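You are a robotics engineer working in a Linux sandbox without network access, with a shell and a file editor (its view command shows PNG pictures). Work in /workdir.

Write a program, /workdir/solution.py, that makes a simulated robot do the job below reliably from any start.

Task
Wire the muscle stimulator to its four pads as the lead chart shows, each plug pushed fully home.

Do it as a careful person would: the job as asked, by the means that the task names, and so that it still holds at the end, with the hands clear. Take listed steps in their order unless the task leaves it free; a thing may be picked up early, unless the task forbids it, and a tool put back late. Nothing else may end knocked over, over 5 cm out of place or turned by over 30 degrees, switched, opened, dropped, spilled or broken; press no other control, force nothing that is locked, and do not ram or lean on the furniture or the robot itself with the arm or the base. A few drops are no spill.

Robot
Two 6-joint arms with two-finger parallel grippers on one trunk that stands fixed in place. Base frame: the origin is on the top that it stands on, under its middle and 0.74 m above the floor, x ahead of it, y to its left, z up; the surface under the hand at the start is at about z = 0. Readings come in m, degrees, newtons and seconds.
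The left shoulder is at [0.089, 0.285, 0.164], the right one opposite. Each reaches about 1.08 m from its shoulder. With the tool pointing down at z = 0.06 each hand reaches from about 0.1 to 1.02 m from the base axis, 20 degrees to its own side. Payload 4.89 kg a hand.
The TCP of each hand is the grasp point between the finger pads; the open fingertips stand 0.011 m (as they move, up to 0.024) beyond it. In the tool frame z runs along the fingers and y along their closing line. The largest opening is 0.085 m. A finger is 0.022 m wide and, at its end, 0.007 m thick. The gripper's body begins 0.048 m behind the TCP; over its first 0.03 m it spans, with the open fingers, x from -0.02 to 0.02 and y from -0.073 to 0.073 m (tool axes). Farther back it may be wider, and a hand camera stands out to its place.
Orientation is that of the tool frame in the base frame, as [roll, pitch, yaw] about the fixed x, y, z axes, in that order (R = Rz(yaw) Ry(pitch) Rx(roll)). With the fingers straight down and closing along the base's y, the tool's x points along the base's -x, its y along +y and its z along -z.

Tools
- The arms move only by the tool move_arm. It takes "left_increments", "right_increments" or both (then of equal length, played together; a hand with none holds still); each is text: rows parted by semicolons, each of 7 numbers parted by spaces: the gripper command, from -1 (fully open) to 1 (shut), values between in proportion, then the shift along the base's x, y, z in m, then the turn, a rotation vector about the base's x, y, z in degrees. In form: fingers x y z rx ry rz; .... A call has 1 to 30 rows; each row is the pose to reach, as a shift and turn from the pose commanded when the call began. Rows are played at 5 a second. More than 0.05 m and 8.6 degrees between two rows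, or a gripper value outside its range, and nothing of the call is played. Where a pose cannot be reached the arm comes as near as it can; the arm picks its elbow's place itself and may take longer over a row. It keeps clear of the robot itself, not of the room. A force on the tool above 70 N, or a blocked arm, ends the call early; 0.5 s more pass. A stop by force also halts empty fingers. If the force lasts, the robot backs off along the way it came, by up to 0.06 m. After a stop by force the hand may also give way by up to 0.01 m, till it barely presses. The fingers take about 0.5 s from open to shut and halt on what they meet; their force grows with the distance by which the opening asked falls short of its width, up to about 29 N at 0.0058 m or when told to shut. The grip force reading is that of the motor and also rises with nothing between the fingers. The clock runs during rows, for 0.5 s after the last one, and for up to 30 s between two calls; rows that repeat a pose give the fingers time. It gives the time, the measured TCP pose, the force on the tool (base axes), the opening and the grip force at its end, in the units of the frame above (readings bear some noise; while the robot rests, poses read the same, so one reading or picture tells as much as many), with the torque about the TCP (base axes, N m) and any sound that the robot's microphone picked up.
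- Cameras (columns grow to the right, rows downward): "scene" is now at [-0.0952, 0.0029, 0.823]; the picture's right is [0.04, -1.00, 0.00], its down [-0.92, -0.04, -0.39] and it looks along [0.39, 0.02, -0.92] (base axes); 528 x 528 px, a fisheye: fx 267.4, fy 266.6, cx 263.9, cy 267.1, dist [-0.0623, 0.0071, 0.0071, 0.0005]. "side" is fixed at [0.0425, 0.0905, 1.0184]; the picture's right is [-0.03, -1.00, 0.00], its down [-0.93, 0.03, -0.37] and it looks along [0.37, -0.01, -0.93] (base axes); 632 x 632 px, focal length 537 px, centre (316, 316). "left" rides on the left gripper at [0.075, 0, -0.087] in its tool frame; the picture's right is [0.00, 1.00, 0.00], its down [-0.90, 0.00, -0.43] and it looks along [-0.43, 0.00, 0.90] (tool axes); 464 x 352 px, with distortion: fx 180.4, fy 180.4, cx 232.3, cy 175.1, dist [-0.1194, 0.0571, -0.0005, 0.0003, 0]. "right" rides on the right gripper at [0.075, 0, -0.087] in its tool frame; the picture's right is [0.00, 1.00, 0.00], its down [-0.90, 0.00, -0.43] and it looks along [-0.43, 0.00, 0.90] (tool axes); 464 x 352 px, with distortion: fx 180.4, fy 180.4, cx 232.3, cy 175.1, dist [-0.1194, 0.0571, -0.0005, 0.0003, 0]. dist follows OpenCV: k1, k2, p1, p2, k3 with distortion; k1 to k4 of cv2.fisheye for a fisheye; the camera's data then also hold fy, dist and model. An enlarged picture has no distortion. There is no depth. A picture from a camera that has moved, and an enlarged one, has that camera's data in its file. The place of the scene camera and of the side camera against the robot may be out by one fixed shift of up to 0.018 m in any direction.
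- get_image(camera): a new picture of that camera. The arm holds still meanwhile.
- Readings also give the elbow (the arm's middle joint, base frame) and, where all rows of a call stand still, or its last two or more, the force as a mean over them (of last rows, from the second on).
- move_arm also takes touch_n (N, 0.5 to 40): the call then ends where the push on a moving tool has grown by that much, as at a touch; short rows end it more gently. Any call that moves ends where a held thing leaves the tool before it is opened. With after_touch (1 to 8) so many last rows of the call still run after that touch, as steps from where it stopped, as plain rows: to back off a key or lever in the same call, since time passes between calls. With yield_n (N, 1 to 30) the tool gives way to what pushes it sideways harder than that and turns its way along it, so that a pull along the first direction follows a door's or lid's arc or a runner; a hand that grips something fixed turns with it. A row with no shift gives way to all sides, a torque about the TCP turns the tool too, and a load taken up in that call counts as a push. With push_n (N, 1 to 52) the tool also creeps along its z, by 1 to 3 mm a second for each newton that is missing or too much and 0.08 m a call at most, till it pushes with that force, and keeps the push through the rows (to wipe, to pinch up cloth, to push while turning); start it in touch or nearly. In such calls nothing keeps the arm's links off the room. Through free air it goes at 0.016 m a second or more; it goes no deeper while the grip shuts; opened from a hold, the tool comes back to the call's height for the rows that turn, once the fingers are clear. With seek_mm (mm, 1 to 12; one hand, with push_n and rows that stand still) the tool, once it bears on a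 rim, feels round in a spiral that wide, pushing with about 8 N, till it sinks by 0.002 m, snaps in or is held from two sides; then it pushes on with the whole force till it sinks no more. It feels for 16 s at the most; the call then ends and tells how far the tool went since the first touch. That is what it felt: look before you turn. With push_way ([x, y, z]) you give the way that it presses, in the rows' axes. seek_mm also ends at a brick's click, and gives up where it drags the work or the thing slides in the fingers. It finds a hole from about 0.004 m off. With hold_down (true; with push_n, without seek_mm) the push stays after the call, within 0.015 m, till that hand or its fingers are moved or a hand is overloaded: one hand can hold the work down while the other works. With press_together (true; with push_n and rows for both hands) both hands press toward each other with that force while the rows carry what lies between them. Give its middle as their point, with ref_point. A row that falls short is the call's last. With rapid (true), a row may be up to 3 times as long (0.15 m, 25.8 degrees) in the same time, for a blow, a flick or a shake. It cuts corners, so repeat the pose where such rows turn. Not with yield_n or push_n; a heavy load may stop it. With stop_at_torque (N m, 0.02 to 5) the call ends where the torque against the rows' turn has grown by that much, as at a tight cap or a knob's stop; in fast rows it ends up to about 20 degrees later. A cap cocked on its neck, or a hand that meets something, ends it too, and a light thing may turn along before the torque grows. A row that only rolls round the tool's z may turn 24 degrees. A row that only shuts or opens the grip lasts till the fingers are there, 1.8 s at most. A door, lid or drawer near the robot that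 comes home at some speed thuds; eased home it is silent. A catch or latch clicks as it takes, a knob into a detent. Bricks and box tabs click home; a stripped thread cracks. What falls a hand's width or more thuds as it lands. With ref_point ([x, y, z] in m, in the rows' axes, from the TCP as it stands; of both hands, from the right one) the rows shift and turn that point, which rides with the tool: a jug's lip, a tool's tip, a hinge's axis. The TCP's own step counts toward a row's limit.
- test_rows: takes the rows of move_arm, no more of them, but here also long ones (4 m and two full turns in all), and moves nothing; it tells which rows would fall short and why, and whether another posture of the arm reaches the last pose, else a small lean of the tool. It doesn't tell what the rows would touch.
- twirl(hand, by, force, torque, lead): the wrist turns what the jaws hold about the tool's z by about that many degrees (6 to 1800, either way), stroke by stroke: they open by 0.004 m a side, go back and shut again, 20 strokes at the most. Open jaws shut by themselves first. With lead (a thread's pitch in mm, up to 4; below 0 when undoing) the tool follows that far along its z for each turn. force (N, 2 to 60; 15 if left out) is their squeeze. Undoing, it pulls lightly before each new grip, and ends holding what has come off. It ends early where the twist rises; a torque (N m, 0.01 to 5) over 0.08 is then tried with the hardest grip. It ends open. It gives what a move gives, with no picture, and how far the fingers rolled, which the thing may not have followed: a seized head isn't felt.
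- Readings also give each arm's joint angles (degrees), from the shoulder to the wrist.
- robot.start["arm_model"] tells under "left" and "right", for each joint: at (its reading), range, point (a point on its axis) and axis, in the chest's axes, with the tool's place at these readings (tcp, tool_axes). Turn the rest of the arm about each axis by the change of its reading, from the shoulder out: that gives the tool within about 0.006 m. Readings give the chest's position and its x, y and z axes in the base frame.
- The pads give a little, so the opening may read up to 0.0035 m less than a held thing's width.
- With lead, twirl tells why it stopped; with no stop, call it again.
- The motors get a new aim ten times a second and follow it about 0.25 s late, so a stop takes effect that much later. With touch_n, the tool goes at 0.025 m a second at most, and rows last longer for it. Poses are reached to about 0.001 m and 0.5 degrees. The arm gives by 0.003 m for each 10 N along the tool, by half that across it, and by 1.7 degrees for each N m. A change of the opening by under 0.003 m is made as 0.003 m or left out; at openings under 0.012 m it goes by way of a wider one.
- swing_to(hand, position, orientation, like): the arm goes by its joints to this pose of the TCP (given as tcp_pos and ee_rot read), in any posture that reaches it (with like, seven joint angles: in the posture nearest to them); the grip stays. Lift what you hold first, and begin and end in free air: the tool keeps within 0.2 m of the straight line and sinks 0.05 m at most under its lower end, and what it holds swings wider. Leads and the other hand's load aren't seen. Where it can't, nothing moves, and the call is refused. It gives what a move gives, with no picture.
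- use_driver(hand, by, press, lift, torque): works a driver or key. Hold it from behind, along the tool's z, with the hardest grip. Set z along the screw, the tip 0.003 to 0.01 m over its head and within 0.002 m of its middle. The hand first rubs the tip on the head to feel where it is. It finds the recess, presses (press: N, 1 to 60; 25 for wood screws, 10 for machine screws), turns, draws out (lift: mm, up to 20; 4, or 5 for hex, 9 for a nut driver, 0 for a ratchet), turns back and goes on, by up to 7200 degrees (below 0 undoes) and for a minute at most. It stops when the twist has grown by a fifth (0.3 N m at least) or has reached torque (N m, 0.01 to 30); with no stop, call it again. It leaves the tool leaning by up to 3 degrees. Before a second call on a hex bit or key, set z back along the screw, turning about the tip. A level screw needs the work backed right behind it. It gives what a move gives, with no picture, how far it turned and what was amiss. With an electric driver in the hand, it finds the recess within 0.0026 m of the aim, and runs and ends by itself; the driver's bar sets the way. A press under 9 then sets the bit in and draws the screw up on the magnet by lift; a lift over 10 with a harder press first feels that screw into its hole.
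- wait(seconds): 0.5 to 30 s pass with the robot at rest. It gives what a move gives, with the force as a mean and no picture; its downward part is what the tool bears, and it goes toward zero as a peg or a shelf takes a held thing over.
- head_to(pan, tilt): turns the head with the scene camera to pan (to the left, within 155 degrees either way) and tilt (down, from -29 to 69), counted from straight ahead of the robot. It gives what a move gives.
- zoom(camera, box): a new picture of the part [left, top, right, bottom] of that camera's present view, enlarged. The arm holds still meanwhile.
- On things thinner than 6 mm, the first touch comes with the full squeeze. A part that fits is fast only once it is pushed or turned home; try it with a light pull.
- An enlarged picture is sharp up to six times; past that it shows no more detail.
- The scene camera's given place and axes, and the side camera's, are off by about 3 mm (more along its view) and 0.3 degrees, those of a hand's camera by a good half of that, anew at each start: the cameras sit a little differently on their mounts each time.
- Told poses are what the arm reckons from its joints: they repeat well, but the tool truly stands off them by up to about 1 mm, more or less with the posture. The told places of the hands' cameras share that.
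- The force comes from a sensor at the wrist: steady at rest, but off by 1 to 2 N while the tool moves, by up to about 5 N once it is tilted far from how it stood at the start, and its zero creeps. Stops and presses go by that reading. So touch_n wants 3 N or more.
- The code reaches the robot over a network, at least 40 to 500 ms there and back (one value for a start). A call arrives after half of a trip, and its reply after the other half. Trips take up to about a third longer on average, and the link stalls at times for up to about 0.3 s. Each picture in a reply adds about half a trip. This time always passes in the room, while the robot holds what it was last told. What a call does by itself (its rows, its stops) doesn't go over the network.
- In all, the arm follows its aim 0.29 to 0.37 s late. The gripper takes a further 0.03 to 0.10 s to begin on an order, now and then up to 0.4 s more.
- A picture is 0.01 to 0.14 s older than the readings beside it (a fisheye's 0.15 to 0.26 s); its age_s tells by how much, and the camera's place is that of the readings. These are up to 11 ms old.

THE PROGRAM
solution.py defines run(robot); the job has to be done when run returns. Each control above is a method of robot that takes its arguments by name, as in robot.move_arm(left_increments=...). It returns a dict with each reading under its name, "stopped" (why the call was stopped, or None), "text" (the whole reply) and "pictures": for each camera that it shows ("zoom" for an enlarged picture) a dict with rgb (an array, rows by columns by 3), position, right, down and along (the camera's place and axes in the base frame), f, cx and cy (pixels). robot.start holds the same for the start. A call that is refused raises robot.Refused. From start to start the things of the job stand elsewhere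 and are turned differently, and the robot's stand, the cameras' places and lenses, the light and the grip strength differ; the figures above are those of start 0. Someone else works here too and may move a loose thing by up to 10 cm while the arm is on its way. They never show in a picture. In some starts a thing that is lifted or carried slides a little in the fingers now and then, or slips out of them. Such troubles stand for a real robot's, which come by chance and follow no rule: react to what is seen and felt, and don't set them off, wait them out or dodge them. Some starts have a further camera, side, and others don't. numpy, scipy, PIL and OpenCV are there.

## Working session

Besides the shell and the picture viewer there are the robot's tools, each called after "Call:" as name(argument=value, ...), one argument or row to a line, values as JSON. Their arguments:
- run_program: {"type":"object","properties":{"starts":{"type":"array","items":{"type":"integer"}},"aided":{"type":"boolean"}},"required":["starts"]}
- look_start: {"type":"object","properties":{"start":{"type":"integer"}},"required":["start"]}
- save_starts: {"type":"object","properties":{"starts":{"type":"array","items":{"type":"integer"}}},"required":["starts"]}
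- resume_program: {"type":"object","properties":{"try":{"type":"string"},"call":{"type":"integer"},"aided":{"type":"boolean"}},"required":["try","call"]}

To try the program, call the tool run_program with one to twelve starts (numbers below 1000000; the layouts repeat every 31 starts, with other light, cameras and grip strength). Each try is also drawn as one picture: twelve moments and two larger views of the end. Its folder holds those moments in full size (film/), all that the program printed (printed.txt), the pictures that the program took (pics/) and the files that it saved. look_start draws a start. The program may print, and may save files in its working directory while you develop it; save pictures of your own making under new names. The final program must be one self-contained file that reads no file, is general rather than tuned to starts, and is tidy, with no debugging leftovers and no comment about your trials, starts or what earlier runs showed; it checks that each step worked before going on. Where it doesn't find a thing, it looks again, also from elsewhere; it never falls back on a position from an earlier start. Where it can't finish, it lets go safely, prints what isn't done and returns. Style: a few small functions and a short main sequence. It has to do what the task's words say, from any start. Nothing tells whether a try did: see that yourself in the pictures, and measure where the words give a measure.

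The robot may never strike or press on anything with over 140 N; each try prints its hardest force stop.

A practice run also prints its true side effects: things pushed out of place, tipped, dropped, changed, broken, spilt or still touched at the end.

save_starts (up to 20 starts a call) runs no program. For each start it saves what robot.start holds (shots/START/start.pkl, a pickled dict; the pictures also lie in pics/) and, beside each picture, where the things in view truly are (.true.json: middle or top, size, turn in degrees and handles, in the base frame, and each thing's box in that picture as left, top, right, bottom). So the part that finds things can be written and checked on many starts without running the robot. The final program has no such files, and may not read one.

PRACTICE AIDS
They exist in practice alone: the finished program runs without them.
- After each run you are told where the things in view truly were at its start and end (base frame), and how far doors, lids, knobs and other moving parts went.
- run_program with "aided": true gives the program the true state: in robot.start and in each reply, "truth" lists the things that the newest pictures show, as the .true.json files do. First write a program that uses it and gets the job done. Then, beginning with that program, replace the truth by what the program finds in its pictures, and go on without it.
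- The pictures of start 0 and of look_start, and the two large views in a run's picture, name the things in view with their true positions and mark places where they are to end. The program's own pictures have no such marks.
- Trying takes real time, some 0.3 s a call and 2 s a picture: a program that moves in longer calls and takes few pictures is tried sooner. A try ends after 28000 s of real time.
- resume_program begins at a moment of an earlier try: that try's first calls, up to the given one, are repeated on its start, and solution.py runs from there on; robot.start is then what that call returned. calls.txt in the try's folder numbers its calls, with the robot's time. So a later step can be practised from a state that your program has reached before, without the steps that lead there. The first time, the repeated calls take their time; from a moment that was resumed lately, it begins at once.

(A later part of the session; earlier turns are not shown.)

```bash
cd /workdir; sed -n 1,270p src/p4_plugs.py
```

```text
# ---------------------------------------------------------------- taking a plug

GAPE, MOST_WINDING = 0.026, 240
LEANS = {'pad': (48, 42, 55, 36), 'output': (7, 16, -5, -12, -20)}


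def tool_axes(way, across, lean):
    """Tool axes with the fingers leaning from 'across' toward 'way', and the camera on that side."""
    way, side, across = plug_axes(way, across).T
    z = np.sin(np.radians(lean)) * way + np.cos(np.radians(lean)) * across
    return np.c_[np.cross(side, z), side, z]


def grasp_pose(spot, lean, behind, height):
    """TCP pose with the pads' lowest corner this far behind and above a spot."""
    R = tool_axes(heading(spot[3]), -UP, lean)
    corner = spot[:3] + height * UP - behind * heading(spot[3])
    return corner - R @ [-PAD_HALF * np.sign(lean), 0, FINGERTIP], R


def plug_grasp(plug, lean):
    """TCP pose that takes a lying plug by the rear part of its body."""
    rise, slope = PLUG_RADIUS - 0.0004, np.radians(abs(lean))
    span = min(rise / np.tan(slope), 2 * PAD_HALF * np.cos(slope)) - rise * np.tan(slope)
    return grasp_pose(plug, lean, 0.006 + max(-lean / 2000, 0) + np.sign(lean) * span / 2, 0.0004)


def planned_hold(lean):
    """The middle and the axis, in the tool frame, of a plug taken with this lean."""
    p, R = plug_grasp(np.zeros(4), lean)
    return (PLUG_RADIUS * UP - p) @ R, X @ R


def in_base(pose, hold):
    return pose[0] + pose[1] @ hold[0], pose[1] @ hold[1]


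def backed(pose, distance):
    return shifted(pose, -distance * pose[1][:, 2])


def grasp_room(scene, hand, colour, spot, grasp, opening, own):
    """The least gap round the hand as it comes down on a lead's spot, leaving out that lead within this half width."""
    gaps = [room(scene, hand, shifted(grasp, spot[2] * UP), backed(grasp, 0.045), backed(grasp, 0.09))]
    for other, marks in scene.marks.items():
        x, y, z = ((at_height(marks, spot[2] + 0.003) - grasp[0]) @ grasp[1]).T
        apart = np.max([abs(x) - PAD_HALF, abs(y) - opening / 2 - 0.007, z - FINGERTIP], 0)
        gaps.append(0.004 + 3 * apart[(abs(y) > own) | (other != colour)].min(initial=1))
    return min(gaps)


def plug_room(scene, lead, plug, hand, lean, own=0.011):
    """The room for taking a plug, also if it should prove to lie a little askew."""
    askew = [plug_grasp(plug + [0, 0, plug[2], twist], lean) for twist in (-12, 12)]
    return min(grasp_room(scene, hand, lead.colour, plug, plug_grasp(plug, lean), GAPE, own), 0.012 + room(scene, hand, *askew))


def usable_grips(scene, lead, end):
    """(cost, hand, lean of the fingers, spin at the hole) for each way in which this end can be put in, the best first."""
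    for least in (-0.001, -0.007, -0.014):
        grips = [(0.001 * rank + choice[1] + 0.005 * lead.grips_tried.count((end, hand, lean)), hand, lean,
                  spin(hand, entry_pose(planned_hold(lean), *scene.hole(lead, end), choice[0], 0)))
                 for hand, (rank, lean) in product(MIRROR, enumerate(LEANS[end]))
                 if (choice := choose_across(scene, lead, end, hand, planned_hold(lean), least))]
        if any(lead.grips_tried.count((end, *grip[1:3])) < 2 for grip in grips):
            break
    if not grips:
        raise Trouble(f'its {end} is out of reach')
    return sorted(grips)


def winding(plug, hand, lean, final):
    """How far the hand turns from taking a plug to this final spin; too far, and the cord winds round it."""
    return abs(spin(hand, plug_grasp(plug, lean)) - final)


def setbacks_at(lead, spot):
    return sum(near(spot, [other], 0.025) for other in lead.setbacks)


def lies_well(scene, lead):
    """Whether a loose lead lies near its pad, under nothing and with nothing tall in between."""
    marks, plugs, hole = scene.marks[lead.colour], np.array(scene.plugs[lead.colour]), scene.hole(lead, 'pad')[0]
    if len(plugs) < 2 or not (near(plugs, [hole], 0.47) & scene.by_the_board(plugs)).all():
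        return False
    tall = np.vstack([scene.clutter, footprint(scene.poses['output'], CASE)[:, :2]])
    return lead.moved or not (pinned_by(scene, lead) or near(np.linspace(marks[::10], hole[:2], 20), tall, 0.012).any())


def choose_plug(scene, lead, grips):
    """(plug, end, hand, lean) for the lead's next plug, such that a loose second one can be taken after it; or None."""
    plugs, (end, *later) = scene.plugs[lead.colour], grips
    if later and not lies_well(scene, lead):
        return None

    def gap(option):
        plug, _, hand, lean = option
        second = [max(plug_room(scene, lead, other, *grip[1:3], 1) for grip in grips['output'])
                  for other in plugs if other is not plug]
        return min([plug_room(scene, lead, plug, hand, lean)] + [max(gap, 0.003) if lead.moved else gap for gap in second])
    options = []
    for plug, (cost, hand, lean, final) in product(plugs, grips[end]):
        wound, setbacks = winding(plug, hand, lean, final), setbacks_at(lead, plug)
        if setbacks < 2 and wound < MOST_WINDING + 60 * (lead.tries >= 3):
            cost += distance_to(plug, [scene.hole(lead, end)[0]]) / 1000 + 0.004 * setbacks + max(wound - 140, 0) / 15000
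            options.append((cost, (plug, end, hand, lean)))
    return best_of(options, gap)


def sight(arm, colour, spot, z, finder):
    """Of the poses that the finder picks out in the hand camera's view, the one most like this spot."""
    step = 0.001
    xy = grid(spot[:2] - 0.06, spot[:2] + 0.06, step)
    view = top_view([arm.look(spot[:3] + z * UP, 2.2)], at_height(xy, spot[2] + z))
    found = [other + [0, 0, spot[2], 0]
             for other in finder(lead_mask(view, colour, step), xy, step, spot[3] + np.arange(-45, 46, 3))
             if near(other, [spot], 0.03)]
    if not found:
        raise Trouble(f'the {colour} lead is not where it was')
    return min(found, key=lambda other: np.linalg.norm(other[:2] - spot[:2]) + abs(other[3] - spot[3]) / 2000)


def come_down(arm, scene, grasp, leeway):
    """Lower the open fingers to a grasp; whatever lies beneath them may stop them short by this leeway."""
    if clearance(scene, arm.hand, grasp) < -0.012:
        raise Trouble('there is no room for the hand')
    arm.go(shifted(backed(grasp, 0.012), 0.01 * UP), 0.03)
    arm.play(straight(arm.told, grasp, 0.004), touch_n=6)
    if np.linalg.norm(arm.pose[0] - grasp[0]) > leeway:
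        raise Trouble('something lies in the way of the fingers')


def pick_plug(arm, scene, lead, plug, lean):
    """Pick a plug off the table; gives its middle and axis in the tool frame."""
    arm.opening = GAPE
    travel(arm, scene, backed(plug_grasp(plug, lean), 0.09))
    plug = sight(arm, lead.colour, plug, PLUG_RADIUS, find_plugs)
    come_down(arm, scene, plug_grasp(plug, lean), 0.0028)
    middle = plug[:3] + PLUG_RADIUS * UP
    pic = arm.look(middle, 4.5)
    middle, axis = fit_plug(pic, lead.colour, middle, heading(plug[3]), (0.003, 0.003, 0.003, 5, 3))
    if cord_beside(pic, middle - 0.002 * UP, axis, HUES, (-0.02, 0.009), (0.008, 0.0125)):
        lead.setbacks.append(plug[:2])
        raise Trouble('a cord lies across its plug')
    if abs(ahead := (middle - plug[:3]) @ heading(plug[3])) > 0.0012:
        arm.play([shifted(arm.told, ahead * heading(plug[3]))])
    sag = turn(Y, 0.5 + lean / 20)  # The weight of the cord turns the plug a little in the fingers.
    hold = (middle - arm.pose[0]) @ arm.pose[1] * [1, 0, 1], sag @ unit(axis @ arm.pose[1] * [1, 0, 1])
    DEBUG.append(('hold', *hold))
    arm.take(scene.anchor(lead))
    arm.go(shifted(arm.told, 0.08 * UP), 0.02)
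    return check_hold(arm, lead.colour, hold)


def check_hold(arm, colour, hold):
    """How the plug sits in the fingers now."""
    if not 0.009 < arm.width < 0.0135:
        raise Trouble(f'the {colour} plug is not in the fingers')
    pic = arm.look(in_base(arm.pose, hold)[0] + 0.003 * arm.pose[1] @ hold[1], 4.5)
    middle, axis = in_base(arm.pose, hold)
    off = (fit_plug(pic, colour, middle, axis, (0.004, 0.003, 0.0002, 0.1, 0.1))[0] - middle) @ arm.pose[1]
    aside = hold[0][1] + off[1]
    aside += finger_middle(pic, shifted(arm.pose, aside * arm.pose[1][:, 1]), arm.width, 0.0008)
    DEBUG.append(('aside', round(float(hold[0][1] + off[1]) * 1e3, 2), round(float(aside) * 1e3, 2), round(float(off @ hold[1]) * 1e3, 1)))
    return hold[0] * [1, 0, 1] + aside * Y + off @ hold[1] * hold[1], hold[1]


def leaving(pose):
    """Two poses that take the open fingers off a lead: backward, then upward."""
    return backed(pose, 0.05), shifted(backed(pose, 0.05), 0.07 * UP)


def let_go(arm, opening=GAPE):
    arm.release(opening)
    clear, above = leaving(arm.told)
    arm.play(straight(arm.told, clear, 0.02) + straight(clear, above, 0.03))


# ---------------------------------------------------------------- plugging in

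MISSES = (0, 0), (0, 1.6), (0, -1.6), (1.5, 0), (-1.5, 0), (0, 3.2), (0, -3.2)


def entry_pose(hold, hole, way, across, depth):
    """TCP pose that puts the held pin's tip this deep into a hole, with the fingers leaning to 'across'."""
    R = plug_axes(way, across) @ plug_axes(hold[1], UP).T
    return hole + (depth - PIN - BODY / 2) * way - R @ hold[0], R


def viewpoints(hold, end, hole, way, across):
    """Poses on the way to a hole: to take in the whole thing, to aim, to come down from, and just before the hole."""
    pose = entry_pose(hold, hole, way, across, 0)
    if end == 'pad':
        return [(hole + 0.16 * UP - 0.05 * across, tool_axes(way, across, 62)),
                *(shifted(pose, z * UP) for z in (0.04, 0.025, 0.005))]
    return [shifted(pose, by) for by in (0.05 * way + 0.06 * UP - 0.08 * across, 0.025 * way + 0.068 * UP,
                                         0.046 * UP - 0.006 * way, -0.006 * way)]


def stretch(hand, pose):
    """The share of its length that the arm needs for a pose."""
    q = inverse(hand, pose)
    return 9 if q is None else np.cos(np.radians(q[2] / 2))


def can_bear(scene, hand, pose):
    """Whether the arm has room at a pose over the stimulator, also once it has come down and given way under its push."""
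    if clearance(scene, hand, pose, alone=True) < 0.004:
        return False
    sunk = forward(hand, inverse(hand, pose))[1] - [0, 0, 0.045, 0]
    return min(scene.gap_to(sunk), (sunk[:, 2] - sunk[:, 3]).min()) > 0.005


def brace_options(scene, hand):
    """Costs and poses for pressing on the stimulator with this hand, and the balls that then cover its arm."""
    if hand not in scene.braces:
        found = []
        for v, side, lean, yaw in product((-0.083, 0, 0.083), range(-120, 121, 20), (15, 35, 55, 68), (-90, 0, 90, 180)):
            R = turn(heading(side + 90), lean) @ tool_axes(heading(yaw), -UP, 0)
            pose = placed(scene.poses['output'], [0.025, v, CASE_TOP + 0.02]) - FINGERTIP * R[:, 2], R
            if stretch(hand, pose) < 0.97 and can_bear(scene, hand, pose):
                found.append((lean / 10000, pose, arm_balls(hand, inverse(hand, pose))))
        scene.braces[hand] = found
    return scene.braces[hand]


def arm_gaps(options, hand, poses):
    """For each of the other arm's options, the room that it leaves this one at these poses, also as it bears down."""
    if not options or any(inverse(hand, pose) is None for pose in poses):
        return np.array([-1])
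    theirs = np.array([balls for *_, balls in options])
    return np.min([arms_apart(arm_balls(hand, inverse(hand, pose)) + [0, 0, sunk, 0], theirs)
                   for pose in poses for sunk in (0, 0.025)], 0)


def fouls_case(scene, pose):
    """Whether the inner knuckles, which are wider than the fingers, would meet the stimulator's top edge."""
    case = scene.poses['output']
    u, v, height = ((hand_balls(pose, KNUCKLE_EDGES)[:, :3] - case[:3]) @ turn(UP, case[3])).T
    return (inside(u, v, CASE) & (height < CASE_TOP)).any()


def choose_across(scene, lead, end, hand, hold, least=-0.015):
    """The way that the fingers lean to at the hole, and its cost; None if they have no room there."""
    (hole, way), taken_at = scene.hole(lead, end), scene.arms[hand].taken_at
    if end == 'pad':
        options = [(abs(a - 90) / 30000, heading(a) * MIRROR[hand]) for a in range(-90, 270, 15)]
    else:
        options = [(a ** 2 / 400000, turn(way, a) @ -UP) for a in range(-55, 56, 5)]
    if end == 'pad' and taken_at is not None:
        options = [(cost + max(abs(spin(hand, entry_pose(hold, hole, way, across, 0)) - spin(hand, taken_at)) - 140, 0) / 15000,
                    across) for cost, across in options]

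    def gap(option):
        poses = [*viewpoints(hold, end, hole, way, option[0]), entry_pose(hold, hole, way, option[0], PIN)]
        if end in lead.seated:
            poses[2:4] = backed(poses[-1], 0.04), shifted(poses[-1], -lead.gaps[end] * way)
        if fouls_case(scene, poses[-1]):
            return -1
        free = min(room(scene, hand, *poses, *leaving(poses[-1]) * (end == 'pad')),
                   *((0.985 - stretch(hand, pose)) / 3 for pose in poses))
        if end == 'pad' or free < least:
            return free
        return min(free, arm_gaps(brace_options(scene, OTHER[hand]), hand, poses[-2:]).max() / 2)
    choice = best_of([(cost, (across, cost)) for cost, across in options], gap, 0.008, least)
    return choice and (choice[0], choice[1] + max(0.008 - gap(choice), 0))


def locate(scene, end, pic):
    """Find the board or the stimulator again in a picture; True if it is about where it was."""
```

```bash
cd /workdir; sed -n 270,520p src/p4_plugs.py
```

```text
    """Find the board or the stimulator again in a picture; True if it is about where it was."""
    before = scene.poses[end]
    pose = find_flat([pic], end, before[:2] - 0.12, before[:2] + 0.12, before[3] + np.arange(-30, 31, 3), 0.3)
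    if pose is None:
        raise Trouble(f'the {THINGS[end]} is not where it was')
    still = np.linalg.norm(pose[:2] - before[:2]) < 0.03 and abs(pose[3] - before[3]) < 10
    scene.poses[end] = fit_flat(pic, end, pose) if still else pose
    scene.map_obstacles()
    return still


def carry(arm, scene, lead, end, hold):
    """Bring the held plug over its hole and find the thing again there; gives the way the fingers lean to."""
    for _ in range(3):
        choice = choose_across(scene, lead, end, arm.hand, hold)
        if choice is None:
            raise Trouble('there is no room to put its plug in')
        goal, via = viewpoints(hold, end, *scene.hole(lead, end), choice[0])[0], []
        if arm.anchor is not None and np.linalg.norm(goal[0] - arm.told[0]) > 0.2:
            tops = [(at_height(arm.anchor[:2], z), goal[1]) for z in (0.38, 0.34, 0.3, 0.26, 0.22)]
            via = [top for top in tops if clearance(scene, arm.hand, top) > 0][:1]
        travel(arm, scene, goal, via, 0.035)
        if locate(scene, end, arm.look(placed(scene.poses[end], 0.04 * UP), 1.25)):
            better = choose_across(scene, lead, end, arm.hand, hold) if end == 'output' else None
            return (better if better and better[0] @ choice[0] > 0.9 else choice)[0]
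    raise Trouble(f'the {THINGS[end]} does not keep still')


def depth_of(arm, hold, hole, way):
    middle, axis = in_base(arm.pose, hold)
    return (middle + (BODY / 2 + PIN) * axis - hole) @ way


def take_aim(arm, scene, lead, end, hold, across):
    """Measure the thing from close by; gives its hole and the way in."""
    hole, way = scene.hole(lead, end)
    arm.go(viewpoints(hold, end, hole, way, across)[1], 0.03)
    middle = hole if end == 'pad' else placed(scene.poses[end], [0.01, 0, CASE_TOP])
    scene.poses[end] = fit_flat(arm.look(middle, 2 if end == 'pad' else 1.5), end, scene.poses[end])
    return scene.hole(lead, end)


def brace(scene, lead, hand, way):
    """Set the other hand over the stimulator, clear of this one; gives the force that it has to press with.

    The farther it stands beside the line of the push, the harder it has to press.
    """
    arm, at = scene.arms[OTHER[hand]], scene.arms[hand].pose
    options, braces = [], brace_options(scene, arm.hand)
    for (cost, pose, _), gap in zip(braces, arm_gaps(braces, hand, [at, shifted(at, 0.01 * way)])):
        aside = abs(np.cross(backed(pose, -FINGERTIP)[0] - at[0], way)[2])
        tried = sum(angle_of(pose[1] @ R.T) < 35 for R in lead.braces_tried)
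        options.append((cost + aside ** 2 + 0.01 * tried, (pose, gap, aside)))
    for _ in range(4):
        choice = best_of(options, lambda option: min(option[1], 0.015 + clearance(scene, arm.hand, backed(option[0], 0.06))),
                         0.025, -0.045)
        if choice is None:
            break
        arm.opening = 0
        try:
            travel(arm, scene, backed(choice[0], 0.06))
        except Trouble:
            options = [pair for pair in options if angle_of(pair[1][0][1] @ choice[0][1].T) > 35]
            continue
        arm.bracing = True
        lead.braces_tried.append(choice[0][1])
        arm.play(straight(arm.told, choice[0], 0.02))
        return min(32 + 130 * choice[2], 50)
    raise Trouble('there is no room to hold the stimulator')


def bear_down(arm, force, against=None):
    """Press on the stimulator's top and keep pressing; the arm is springy, so it leans against a push that is to come."""
    press = {'push_n': force, 'push_way': [0, 0, -1], 'hold_down': True}
    arm.play([arm.told] * 8, **press)
    for attempt in range(6):
        lacking = np.zeros(3) if against is None else 12 * against - arm.force * [1, 1, 0]
        if arm.force[2] < force / 2:
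            arm.play([arm.told] * 8, **press)
        elif np.linalg.norm(lacking) > 3 and attempt < 4:
            arm.play([shifted(arm.told, -0.0003 * lacking * share) for share in (0.5, 1, 1, 1)], **press)
        else:
            return
    raise Trouble(f'the {arm.hand} hand does not bear on the stimulator')


def ease_off(arm):
    """Take the hand off the stimulator; the arm has given way by as much as it pressed."""
    arm.play(straight(arm.told, shifted(arm.told, (0.0006 * max(arm.force[2], 0) + 0.004) * UP), 0.01))
    arm.play(straight(arm.told, backed(arm.told, 0.06), 0.03))
    arm.bracing = False


def cord_in_gap(arm, hold, hole):
    """Whether a cord lies between a held plug and the pad below it, as thick in the picture as it would be there."""
    pic, step = arm.look(hole + 0.008 * UP, 4), 0.0002
    middle, axis = in_base(arm.pose, hold)
    gap = (hole - middle) @ axis - BODY / 2
    v, w = np.moveaxis(grid((-0.014, -0.008), (0.014, gap + 0.008), step), -1, 0)
    view = top_view([pic], hole + v[..., None] * arm.pose[1][:, 1] + w[..., None] * UP)
    for colour in HUES:
        mask = cv2.morphologyEx(np.uint8(tint(view, colour) > 0.4), cv2.MORPH_CLOSE, disc(0.0012, step))
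        thick, bulky = (cv2.morphologyEx(mask, cv2.MORPH_OPEN, disc(width, step)) for width in (0.0024, 0.0046))
        cord = (thick > cv2.dilate(bulky, disc(0.002, step))) & inside(v, w, (-0.0065, 0.0065, 0, gap - 0.001))
        DEBUG.append(('gap', colour, round(cord.sum() * step ** 2 * 1e6, 1)))
        if cord.sum() * step ** 2 > 7e-6:
            return True
    return False


def shed_cords(arm, scene, hold, hole, across):
    """Bring the pin down to a pad with no cord under the plug: where one gets there, sweep in from a side instead."""
    low = entry_pose(hold, hole, -UP, across, -0.0015)
    sides = [0.032 * turn(UP, a) @ across for a in (90, 0, -90, 180)]
    for side in [side for side in sides if room(scene, arm.hand, shifted(low, side)) > -0.003][:3]:
        if not cord_in_gap(arm, hold, hole):
            return
        beyond = -0.7 * side * (room(scene, arm.hand, shifted(low, -0.7 * side)) > -0.003)
        corners = [arm.told] + [shifted(low, by) for by in (0.05 * UP, 0.05 * UP + side, side, beyond, 0.003 * UP)]
        arm.follow(through(corners, 0.0125))


def duck_under(scene, hand, above, before, way, wide):
    """Corners of a way down to an output, a little back, that passes under cords hanging from the top.

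    The wide way is farther back and toward the board.
    """
    side = np.sign(scene.poses['pad'][1] - scene.poses['output'][1]) * np.cross(UP, way)
    for back, aside in product(np.linspace(0.048 if wide else 0.018, 0, 7), (0.014 * wide, 0)):
        high, low = (shifted(pose, aside * side - back * way) for pose in (above, before))
        if room(scene, hand, high, low, between(low, before, 0.5)) > min(room(scene, hand, before), 0.005):
            DEBUG.append(('duck', back, aside))
            return [shifted(high, 0.025 * UP), low, before]
    return [above, before]


def find_hole(arm, hold, hole, way, across, force):
    """Try the pin lightly at and round the aim; True once it enters."""
    for miss in MISSES:
        aim = hole + plug_axes(way, across)[:, 1:] @ miss / 1000
        arm.follow([entry_pose(hold, aim, way, across, -0.0025)])
        arm.play(straight(arm.told, entry_pose(hold, aim, way, across, 0.007), 0.001), touch_n=force)
        DEBUG.append(('peck', miss, round(float(depth_of(arm, hold, hole, way)) * 1e3, 1), hold))
        if depth_of(arm, hold, hole, way) > 0.0027:
            return True
        arm.follow([entry_pose(hold, aim, way, across, -0.005)])
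    return False


def push(arm, hold, hole, way, force):
    left = max(PIN - depth_of(arm, hold, hole, way), 0.002)
    arm.play(straight(arm.told, shifted(arm.told, (left + 0.009) * way), 0.0016), touch_n=force)
    if abs(arm.force @ way) > 6:
        arm.play([shifted(arm.pose, -0.0005 * way)])


def push_home(scene, lead, arm, end, hold, hole, way):
    """Push the entered plug till it snaps home; where it binds, a new grip lets it set itself straight."""
    helper = scene.arms[OTHER[arm.hand]]
    weight = brace(scene, lead, arm.hand, way) if end == 'output' else 0
    for again, force in enumerate((17, 25, 32)):
        if again:
            arm.grip(0.017)
            arm.grip(0)
        if weight:
            bear_down(helper, weight, way)
        push(arm, hold, hole, way, force)
        lead.gaps[end] = max(PIN - depth_of(arm, hold, hole, way), 0)
        if end == 'pad' and depth_of(arm, hold, hole, way) < 0.0065:
            raise Trouble(f'the {lead.colour} plug stands beside its hole')
        DEBUG.append(('pushed', round(float(depth_of(arm, hold, hole, way)) * 1e3, 1), (in_base(arm.pose, hold)[0] + BODY / 2 * in_base(arm.pose, hold)[1] - hole) @ plug_axes(way, arm.pose[1][:, 2]) * 1e3))
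        if 'snap' in arm.heard:
            lead.snapped.add(end)
            if lead.gaps.pop(end) < 0.001:
                break
    if weight:
        ease_off(helper)
        retire(helper, scene)


def approach(arm, scene, end, hold, hole, way, across, again):
    """Bring the held plug before its hole; gives the corners of the way that it came."""
    corners = viewpoints(hold, end, hole, way, across)[2:]
    if end == 'output':
        ducked = duck_under(scene, arm.hand, *corners, way, again)
        if arm.play(through([arm.told, *ducked], 0.02)):
            return ducked
    arm.follow(through([arm.told, *corners], 0.03))
    if end == 'pad':
        shed_cords(arm, scene, hold, hole, across)
    return corners


def leave_output(arm, corners):
    """Let go of a plug in its output and go back the way that the hand came, so that no cord catches on it."""
    arm.release(GAPE)
    arm.play(through([arm.told, *(backed(pose, 0.016) for pose in [arm.told, *corners[::-1]])], 0.02))


def plug_in(scene, lead, plug, end, hand, lean):
    """Pick up a plug and put it into this end's hole. A plug that does not snap into an output is drawn out again once."""
    arm = scene.arms[hand]
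    lead.grips_tried.append((end, hand, lean))
    hold = pick_plug(arm, scene, lead, plug, lean)
    across = carry(arm, scene, lead, end, hold)
    lead.moved = True
    for again, force in enumerate((6, 9)):
        hole, way = take_aim(arm, scene, lead, end, hold, across)
        hold = check_hold(arm, lead.colour, hold)
        corners = approach(arm, scene, end, hold, hole, way, across, again)
        if find_hole(arm, hold, hole, way, across, force):
            lead.seated.add(end)
            lead.gaps[end] = PIN - depth_of(arm, hold, hole, way)
            arm.docked = end == 'output'
            push_home(scene, lead, arm, end, hold, hole, way)
            if end in lead.snapped or end == 'pad' or again:
                lead.tries = 0
                return let_go(arm) if end == 'pad' else leave_output(arm, corners)
            arm.go(corners[-1], 0.003)
            arm.docked = False
            lead.unplug(end)
        arm.follow(through([arm.told, *corners[::-1]], 0.025))
    raise Trouble(f'the {lead.colour} plug does not enter its hole')


def push_again(scene, lead, end):
    """Take hold of a plug that stands out of its hole, and push it home."""
    _, hand, lean, _ = usable_grips(scene, lead, end)[0]
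    arm, hold = scene.arms[hand], planned_hold(lean)
    arm.opening = GAPE
    lead.grips_tried.append((end, hand, lean))
    lead.setbacks.append(scene.hole(lead, end)[0][:2])
    across = carry(arm, scene, lead, end, hold)
    hole, way = take_aim(arm, scene, lead, end, hold, across)
    grasp = entry_pose(hold, hole, way, across, PIN - lead.gaps[end])
    arm.go(backed(grasp, 0.04), 0.03)
    arm.go(grasp, 0.005, touch_n=8)
    arm.grip(0)
    if not 0.009 < arm.width < 0.0165:
        lead.unplug(end)
        raise Trouble(f'the {lead.colour} plug is not in the fingers')
    push_home(scene, lead, arm, end, hold, hole, way)
    let_go(arm)
```

```bash
cd /workdir; cat src/p1_vision.py; cat ed.py wk.sh
```

```text
# ---------------------------------------------------------------- pictures

def project(pic, points):
    """Pixels of base-frame points; the slight distortion of a hand camera is left out."""
    p = np.asarray(points) - pic['position']
    ray = np.stack([p @ pic['right'], p @ pic['down']], -1) / np.maximum(p @ pic['along'], 1e-4)[..., None]
    if pic.get('model') == 'fisheye':
        r = np.linalg.norm(ray, axis=-1, keepdims=True) + 1e-9
        ray *= np.arctan(r) * np.polyval([*pic['dist'][::-1], 1], np.arctan(r) ** 2) / r
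    return ray * pic['f'] + [pic['cx'], pic['cy']]


def sample(image, pixels):
    return cv2.remap(np.float32(image), np.float32(pixels), None, cv2.INTER_LINEAR, borderMode=cv2.BORDER_REPLICATE)


def log_colours(pic):
    """The picture in logarithms, with its exposure and colour cast taken out."""
    rgb = np.float32(pic['rgb'])
    white = np.median(rgb[rgb.sum(-1) >= np.median(rgb.sum(-1))], 0)
    return np.log((rgb / (white + 1) + 0.08) / 1.08)


def top_view(pics, points):
    """The colours that the pictures show at a grid of points; neutral where none shows them."""
    total, weights = 0, 1e-6
    for pic in pics:
        pixels = project(pic, points)
        margin = np.minimum(pixels, np.array(pic['rgb'].shape[1::-1]) - 1 - pixels).min(-1, keepdims=True)
        weight = np.clip(margin / 25, 0, 1) * (pic['f'] / 500) ** 4
        total, weights = total + weight * sample(log_colours(pic), pixels), weights + weight
    return np.float32(total / weights)


def tint(log, colour):
    """About 1 where the picture has this lead's colour, 0 where it is grey or of another colour."""
    red, green, blue = np.moveaxis(log, -1, 0)
    chroma = (red - green + 1.155j * (blue - (red + green) / 2)) * np.exp(-1j * np.radians(HUES[colour]))
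    return np.float32(np.maximum(chroma.real - 2.5 * np.maximum(abs(chroma.imag) - 0.15 * chroma.real, 0), 0)
                      / CHROMA[colour])


def disc(diameter, step):
    return cv2.getStructuringElement(cv2.MORPH_ELLIPSE, (int(diameter / step) | 1,) * 2)


def contrast(log, step):
    """Local contrast, limited so that print under glare counts as much as any."""
    grey = cv2.GaussianBlur(log[..., 0], (0, 0), 0.001 / step)
    return np.tanh((grey - cv2.GaussianBlur(grey, (0, 0), 0.004 / step)) / 0.04)


def balanced(*zones):
    """A template from (zone, weight) pairs: the weighted sum of the image's means over the zones."""
    return sum(weight * zone / zone.sum() for zone, weight in zones)


def plug_template(u, v):
    half = BODY / 2
    return balanced((inside(u, v, (-half, half, -0.005, 0.005)), 0.8),
                    (inside(u, v, (-half - 0.016, -half, -0.002, 0.002)), 0.2),
                    (inside(u, abs(v), (-half, half, 0.007, 0.011)), -0.5),
                    (inside(u, abs(v), (-half - 0.01, -half - 0.001, 0.0045, 0.008)), -0.25),
                    (inside(u, v, (half + 0.001, half + 0.009, -0.006, 0.006)), -0.5))


def cord_template(u, v):
    return balanced((inside(u, v, (-0.01, 0.01, -0.0014, 0.0014)), 1),
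                    (inside(u, abs(v), (-0.012, 0.012, 0.004, 0.009)), -2.5))


def board_template(u, v):
    r = np.hypot(abs(u) - PADS[0, 0], abs(v) - PADS[0, 1]) - DISC_RADIUS
    return balanced(((r > 0) & (r < 0.006), 0.5), ((r < 0) & (r > -0.006), -0.5))


def case_template(u, v):
    def rim(box, near, far):
        grow = np.array([-1, 1, -1, 1])
        return inside(u, v, box + far * grow) & ~inside(u, v, box + near * grow)
    return sum(balanced((rim(box, -0.004, 0), weight), (rim(box, 0, 0.004), -weight))
               for box, weight in ((CASE, 0.15), (LABEL, -0.2), (DISPLAY, 0.15)))


def match(image, step, template, reach, yaws, slant=(0, 0)):
    """For each pixel, the best score of the template over these turns, and that turn.

    A round thing looks wider from the side; slant is how far the line of sight runs for each metre that it falls.
    """
    offsets, scores = grid([-round(reach / step) * step] * 2, [round(reach / step) * step] * 2, step), []
    for yaw in yaws:
        along, across = turn(UP, yaw)[:2, :2].T
        kernel = template(offsets @ along, offsets @ across / np.hypot(1, across @ slant))
        scores.append(cv2.filter2D(np.float32(image), -1, np.float32(kernel), borderType=cv2.BORDER_CONSTANT))
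    return np.max(scores, 0), np.asarray(yaws)[np.argmax(scores, 0)]


def peaks(score, yaw, xy, least, apart):
    """Poses (x, y, 0, yaw) at the score's peaks, the best first."""
    score, found = score.copy(), []
    while score.max() > least:
        best = np.unravel_index(score.argmax(), score.shape)
        found.append(np.array([*xy[best], 0, yaw[best]]))
        score[np.linalg.norm(xy - xy[best], axis=-1) < apart] = 0
    return found


def find_flat(pics, end, low, high, yaws, least):
    """Pose of the thing that takes this end of the leads, within a rectangle, or None."""
    template, z = (board_template, BOARD_TOP) if end == 'pad' else (case_template, CASE_TOP)
    step = 0.002
    xy = grid(np.subtract(low, 0.1), np.add(high, 0.1), step)
    score, yaw = match(contrast(top_view(pics, at_height(xy, z)), step), step, template, 0.11, yaws)
    DEBUG.append((end, round(score.max(), 2)))
    return next(iter(peaks(score, yaw, xy, least, 9)), None)


def lead_mask(log, colour, step):
    """Soft mask of a colour, cut at half of its local strength so that shade and blur do not matter."""
    strength = cv2.morphologyEx(tint(log, colour), cv2.MORPH_CLOSE, disc(0.003, step))
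    nearby = cv2.dilate(strength, disc(0.009, step))
    mask = np.clip((strength / np.maximum(nearby, 0.45) - 0.35) / 0.3, 0, 1) * (nearby > 0.38)
    bulky = cv2.morphologyEx(np.uint8(strength > 0.25), cv2.MORPH_OPEN, disc(0.032, step))
    return mask * (1 - cv2.dilate(bulky, disc(0.012, step)))


def find_plugs(mask, xy, step, yaws, slant=(0, 0), least=0.6):
    """Poses of the plugs that lie in a mask: the middle of the body, and the way the pin points."""
    thick = cv2.morphologyEx(mask, cv2.MORPH_OPEN, disc(0.007 * np.hypot(1, np.hypot(*slant)), step))
    score, yaw = match((mask + thick) / 2, step, plug_template, 0.033, yaws, slant)
    return peaks(score * (score == cv2.dilate(score, disc(0.02, step))), yaw, xy, least, 0.01)


def find_cord(mask, xy, step, yaws, apart):
    """Poses along a cord, wherever it runs with none of its own colour close by."""
    score, yaw = match(mask, step, cord_template, 0.016, yaws)
    return peaks(score, yaw, xy, 0.4, apart)


# ---------------------------------------------------------------- reading

def letter_misfits(patch):
    """How unlike each of the letters a patch of a picture is, leaving out what a cord covers."""
    grey = np.exp(patch.mean(-1))
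    grey[ndimage.maximum_filter(np.max([tint(patch, colour) for colour in HUES], 0), 3) > 0.4] = np.nan
    dark, light = np.nanpercentile(grey, [5, 70])
    windows = sliding_window_view(np.clip((light - grey) / (light - dark + 1e-3), 0, 1), (39, 27))
    glyphs = [np.float32([list(row) for row in rows.split()]) / 9 for rows in GLYPHS.values()]
    return [np.nanmean((windows - ndimage.gaussian_filter(np.pad(np.kron(glyph, np.ones((3, 3))), 3), 1)) ** 2, (2, 3)).min()
            for glyph in glyphs]


def read_letters(patches):
    """The letters A to D, one in each of four patches."""
    misfits = np.array([letter_misfits(patch) for patch in patches])
    (best, order), (second, _) = sorted((misfits[range(4), order].sum(), order) for order in permutations(range(4)))[:2]
    DEBUG.append(('letters', order, round(best, 3), round(second - best, 3)))
    if not best < min(0.4, second - 0.004):
        raise Trouble('the letters are not legible')
    return [list(GLYPHS)[k] for k in order]


def find_bars(pic):
    """The chart's coloured bars from the top down, each as (colour, left end, right end) in pixels."""
    log, choices = log_colours(pic), []
    for colour in HUES:
        parts, _ = ndimage.label(tint(log, colour) > 0.4)
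        choices.append([])
        for part in np.flatnonzero(np.bincount(parts.ravel())[1:] > 100) + 1:
            pixels = np.argwhere(parts == part)[:, ::-1]
            middle = pixels.mean(0)
            _, spread, (way, _) = np.linalg.svd(pixels - middle, full_matrices=False)
            if spread[1] < 0.12 * spread[0] and abs(way[0]) > 0.6:
                along = (pixels - middle) @ way * np.sign(way[0])
                choices[-1].append((colour, *(middle + way * np.sign(way[0]) * t for t in (along.min(), along.max()))))
    for bars in product(*choices):
        left, right = np.array([bar[1:] for bar in bars]).swapaxes(0, 1)
        length = np.linalg.norm(right - left, axis=1).mean()
        if np.ptp(right - left, axis=0).max() < 0.25 * length and np.ptp(left, axis=0).max() < 0.8 * length:
            return sorted(bars, key=lambda bar: bar[2][1])
    raise Trouble('the lead chart is not in view')


def chart_sheet(bars):
    """The map from (share of a bar's length, line) on the chart to pixels."""
    ends = [(side, row) for row in range(4) for side in (0, 1)]
    return cv2.findHomography(np.float32(ends), np.float32([end for bar in bars for end in bar[1:]]))[0]


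def read_chart(pic):
    """(colour, pad letter) for the outputs 1 to 4."""
    bars = find_bars(pic)
    sheet, spots = chart_sheet(bars), LETTER_SPOTS * [0.081, 0.81] + [1.139, -0.145]
    letters = read_letters([sample(log_colours(pic), cv2.perspectiveTransform(spots + [0, row], sheet)) for row in range(4)])
    return [(bar[0], letter) for bar, letter in zip(bars, letters)]


def read_pads(pic, board):
    """The letter beside each of the board's pads."""
    spots = LETTER_SPOTS[..., ::-1] * [-0.03, -0.015]
    return read_letters([top_view([pic], placed(board, at_height(spots + [u, 2.03 * v], BOARD_TOP))) for u, v, _ in PADS])


# ---------------------------------------------------------------- fitting outlines

def fit_edges(pic, image, outline, guess, spread, reaches, least):
    """Adjust the parameters of an outline till it lies on the image's edges; also gives the share that does.

    outline(p) gives points on the edges, and for each a step toward the side where the image is higher.
    """
    p, image = np.array(guess, float), cv2.GaussianBlur(np.float32(image), (0, 0), 0.8)
    for reach in reaches:
        points, uphill = outline(p)
        pixels = project(pic, points)
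        along = project(pic, points + 1e-4 * uphill[:, 1]) - pixels
        normal = unit(along[:, ::-1] * [1, -1])
        normal *= np.sign(((project(pic, points + 1e-4 * uphill[:, 0]) - pixels) * normal).sum(1))[:, None]
        offsets = np.arange(-reach - 1, reach + 1.1, 0.25)
        profile = sample(image, pixels[:, None] + offsets[:, None] * normal[:, None])
        slope, offsets = (profile[:, 8:] - profile[:, :-8]) / 2, offsets[4:-4]
        steep = slope.max(1, keepdims=True)
        weight = np.maximum(slope - 0.6 * steep, 0) * (abs(offsets - offsets[slope.argmax(1), None]) < 3) + 1e-12
        edge = (weight * offsets).sum(1) / weight.sum(1)
        shown = ((pixels > 3) & (pixels < np.array(image.shape[::-1]) - 4)).all(1)
        used = shown & (steep[:, 0] > least) & (abs(edge) < reach - 0.5)

        def misses(q):
            return (((project(pic, outline(q)[0]) - pixels) * normal).sum(1) - edge)[used] / max(reach / 6, 0.5)

        def costs(q):
            miss = misses(q)
            return np.r_[np.sign(miss) * np.sqrt(np.log1p(miss ** 2)), (q - guess) / spread]
        p = least_squares(costs, p, x_scale=spread, xtol=1e-4, ftol=1e-4).x
    return p, (abs(misses(p)) < 2).sum() / max(shown.sum(), 40)


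def ring(middle, radius, count):
    """A level circle's points, with the outward and the running direction at each."""
    out = np.array([heading(a) for a in np.linspace(0, 360, count, endpoint=False)])
    return middle + radius * out, np.stack([out, np.cross(UP, out)], 1)


def frame_edges(box, z, sign):
    """A level rectangle's points, with the outward (or inward) and the running direction at each."""
    corners = np.array([[box[0], box[2], z], [box[1], box[2], z], [box[1], box[3], z], [box[0], box[3], z]])
    sides = [(np.linspace(a, b, 24)[2:-2], unit(b - a)) for a, b in zip(corners, np.roll(corners, -1, 0))]
    return (np.vstack([points for points, _ in sides]),
            np.vstack([np.tile([sign * np.cross(way, UP), way], (20, 1, 1)) for _, way in sides]))


def joined(parts):
    return tuple(np.concatenate(part) for part in zip(*parts))


def flat_edges(end, eye):
    """The sharp edges of the board or the stimulator seen from a point, all in its own frame."""
    if end == 'output':
        return joined([frame_edges(LABEL, CASE_TOP, 1), frame_edges(DISPLAY, CASE_TOP, -1)])
    points, steps = joined([ring([*pad[:2], DISC_TOP], DISC_RADIUS, 40) for pad in PADS])
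    points[((eye - points) * steps[:, 0]).sum(1) > 0, 2] = BOARD_TOP
    return joined([(points, steps)] + [ring(pad, HOLE_RADIUS, 16) for pad in PADS])


def fit_flat(pic, end, pose):
    """Exact pose (x, y, z, yaw, roll, pitch) of the board or the stimulator in a picture."""
    points, steps = flat_edges(end, (pic['position'] - pose[:3]) @ turn(UP, pose[3]))
    fitted, share = fit_edges(pic, np.exp(log_colours(pic)[..., 0]), lambda p: (placed(p, points), steps @ tilted(p).T),
                              np.r_[pose[:4], 0, 0], np.array([0.01, 0.01, 0.003, 5, 0.3, 0.3]), (12, 6, 3, 3), 0.01)
    DEBUG.append(('flat', round(share, 2), fitted))
    if share < 0.3:
        raise Trouble(f'the {THINGS[end]} is not where it should be')
    return fitted


def plug_axes(axis, toward):
    """Columns: the way of the pin, the side, and the way across that lies nearest to the given one."""
    side = unit(np.cross(toward, axis))
    return np.c_[axis, side, np.cross(axis, side)]


def plug_edges(eye, middle, axis, swell):
    """The outline of a plug seen from a point: the sides of its body and its sleeve, and the body's rims."""
    _, side, facing = plug_axes(axis, eye - middle).T
    profile = np.vstack([np.linspace((BODY / 2 - 0.001, PLUG_RADIUS), (0.002 - BODY / 2, PLUG_RADIUS), 16),
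                         np.linspace((-BODY / 2, SLEEVE_RADII[0]), (-BODY / 2 - SLEEVE, SLEEVE_RADII[1]), 12)[5:-1]])
    along, radius, parts = profile[:, :1], profile[:, 1:], []
    grazing = radius / ((eye - middle) @ facing)
    for hand in (side, -side):
        out = grazing * facing + np.sqrt(1 - grazing ** 2) * hand
        parts.append((middle + along * axis + (radius + swell) * out, [[-normal, axis] for normal in out]))
        for way, fillet, angles in ((axis, 0, range(26, 66, 3)), (-axis, FILLET, range(52, 74, 2))):
            half = -facing if (eye - middle) @ way > BODY / 2 else facing
            cos, sin = np.cos(np.radians(angles))[:, None], np.sin(np.radians(angles))[:, None]
            core = middle + (BODY / 2 - fillet) * way + (PLUG_RADIUS - fillet) * (cos * half + sin * hand)
            normal = unit(np.cross(cos * hand - sin * half, eye - core))
            normal *= np.sign(normal @ way)[:, None]
            parts.append((core + (fillet + swell) * normal, np.stack([-normal, cos * hand - sin * half], 1)))
    return joined(parts)


def chroma(pic, colour):
    """How much of this colour the picture has, in a measure that blur leaves edges in place in."""
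    red, green, blue = np.moveaxis(np.exp(log_colours(pic)), -1, 0)
    amount = ((red - green + 1.155j * (blue - (red + green) / 2)) * np.exp(-1j * np.radians(HUES[colour]))).real
    return amount / np.percentile(amount, 98)


def fit_plug(pic, colour, middle, axis, spread):
    """Exact middle and axis of a plug; spread is how far it may be off: along, aside, in depth, pitch and heading."""
    axes = plug_axes(axis, pic['position'] - middle)

    def pose(p):
        return middle + axes @ p[:3], turn(axes[:, 1:] @ p[3:5], 1) @ axis
    fitted, share = fit_edges(pic, chroma(pic, colour), lambda p: plug_edges(pic['position'], *pose(p), p[5]),
                              np.zeros(6), np.r_[spread, 0.0001], (24, 10, 4, 3), 0.02)
    DEBUG.append(('plug', round(float(share), 2), fitted * [1e3, 1e3, 1e3, 1, 1, 1e3]))
    if share < 0.35:
        raise Trouble(f'the {colour} plug is not where it should be')
    return pose(fitted)


def seat_gap(pic, colour, hole, way):
    """How far the plug in a hole stands out from home, or None if no plug of this colour is seen there."""
    _, side, facing = plug_axes(way, pic['position'] - hole).T
    step, flank = 0.00025, 0.0046
    out = np.arange(-0.03, 0.07, step)
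    lines = hole - out[:, None] * way + np.array([[-flank], [flank]])[..., None] * side
    log = sample(log_colours(pic), project(pic, lines))
    hidden = np.clip(np.max([tint(log, other) for other in HUES if other != colour], 0) / 0.3 - 0.5, 0, 1)
    seen = 1.02 - ndimage.maximum_filter1d(hidden, 9)
    flanks, seen = (np.clip(tint(log, colour) / 0.6, 0, 1) * seen).sum(0), seen.sum(0)
    slant = abs((pic['position'] - hole) @ way / ((pic['position'] - hole) @ facing))
    half, gaps = BODY / 2 + slant * np.sqrt(PLUG_RADIUS ** 2 - flank ** 2), np.arange(-0.003, PIN, step)
    beyond = abs(out - BODY / 2 - gaps[:, None]) - half
    zones = (beyond < 0, 0.5), (abs(beyond + 0.002) < 0.002, 0.5), (abs(beyond - 0.002) < 0.002, -1)
    scores = sum(weight * (zone @ flanks) / (zone @ seen) for zone, weight in zones)
    DEBUG.append(('seat', colour, round(float(scores.max()), 2), round(float(gaps[scores.argmax()] * 1e3), 1), round(float(scores[gaps < 0.0012].max()), 2)))
    best = np.argmax(scores + 0.13 * (gaps < HOME - 0.0007))
    return gaps[best] if scores.max() > 0.33 + 14 * max(gaps[best], 0) else None


def plug_before(pic, colour, hole, way):
    """Whether something of this colour, and as thick as a plug, shows before a hole."""
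    step, side = 0.0004, plug_axes(way, pic['position'] - hole)[:, 1]
    out, aside = np.moveaxis(grid((0, -0.016), (0.045, 0.016), step), -1, 0)
    mask = np.uint8(tint(top_view([pic], hole - out[..., None] * way + aside[..., None] * side), colour) > 0.35)
    core = cv2.erode(cv2.morphologyEx(mask, cv2.MORPH_CLOSE, disc(0.002, step)), disc(0.007, step))
    return core[inside(out, aside, (0.01, 0.036, -0.004, 0.004))].any()


def cord_beside(pic, middle, axis, colours, along, aside):
    """Whether a cord of one of these colours runs beside a lying lead, within these bounds along it and to either side."""
    step = 0.0003
    u, v = np.moveaxis(grid((along[0], -aside[1]), (along[1], aside[1]), step), -1, 0)
    view = top_view([pic], middle + u[..., None] * unit(axis * [1, 1, 0]) + v[..., None] * unit(np.cross(UP, axis)))
    return ((np.max([tint(view, colour) for colour in colours], 0) > 0.4) & (abs(v) >= aside[0])).sum() * step ** 2 > 1.2e-5


def finger_middle(pic, pose, opening, reach):
    """Where along the tool's y, within this reach of the TCP, the picture shows the middle between the two pads."""
    step = 0.00005
    half = round((opening / 2 + 0.009 + reach) / step)
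    y, z = np.meshgrid(np.arange(-half, half + 1) * step, np.linspace(-0.008, 0.018, 27))
    faces = sample(log_colours(pic).mean(-1), project(pic, pose[0] + np.dstack([0 * y + PAD_HALF, y, z]) @ pose[1].T))
    edges = np.sqrt(abs(ndimage.gaussian_filter1d(faces.mean(0), 3, order=1)))
    edges -= ndimage.gaussian_filter1d(edges, 20)
    shifts = np.arange(-round(reach / step), round(reach / step) + 1)
    pad = np.arange(round((opening / 2 - 0.0003) / step), round((opening / 2 + 0.0085) / step))
    middles = half + shifts[:, None]
    return shifts[(edges[middles + pad] * edges[middles - pad]).sum(1).argmax()] * step


DEBUG = []


def edit(name, *pairs):
    s=open(f'src/{name}').read()
    for a,b in pairs:
        assert s.count(a)==1,(name,a[:60],s.count(a))
        s=s.replace(a,b)
    open(f'src/{name}','w').write(s)
def between(name,a,b,new):
    s=open(f'src/{name}').read(); i=s.index(a); j=s.index(b,i) if b else len(s)
    open(f'src/{name}','w').write(s[:i]+new+s[j:])
#!/bin/bash
for r in "$@"; do echo == $r; grep -E "^##|'work'" runs/$r/log.txt | sed -E "s/array//g; s/np.float64//g; s/ +/ /g; s/'//g" | awk '/work/{n++; printf "%d", n} {print}' | cut -c1-130; done
```

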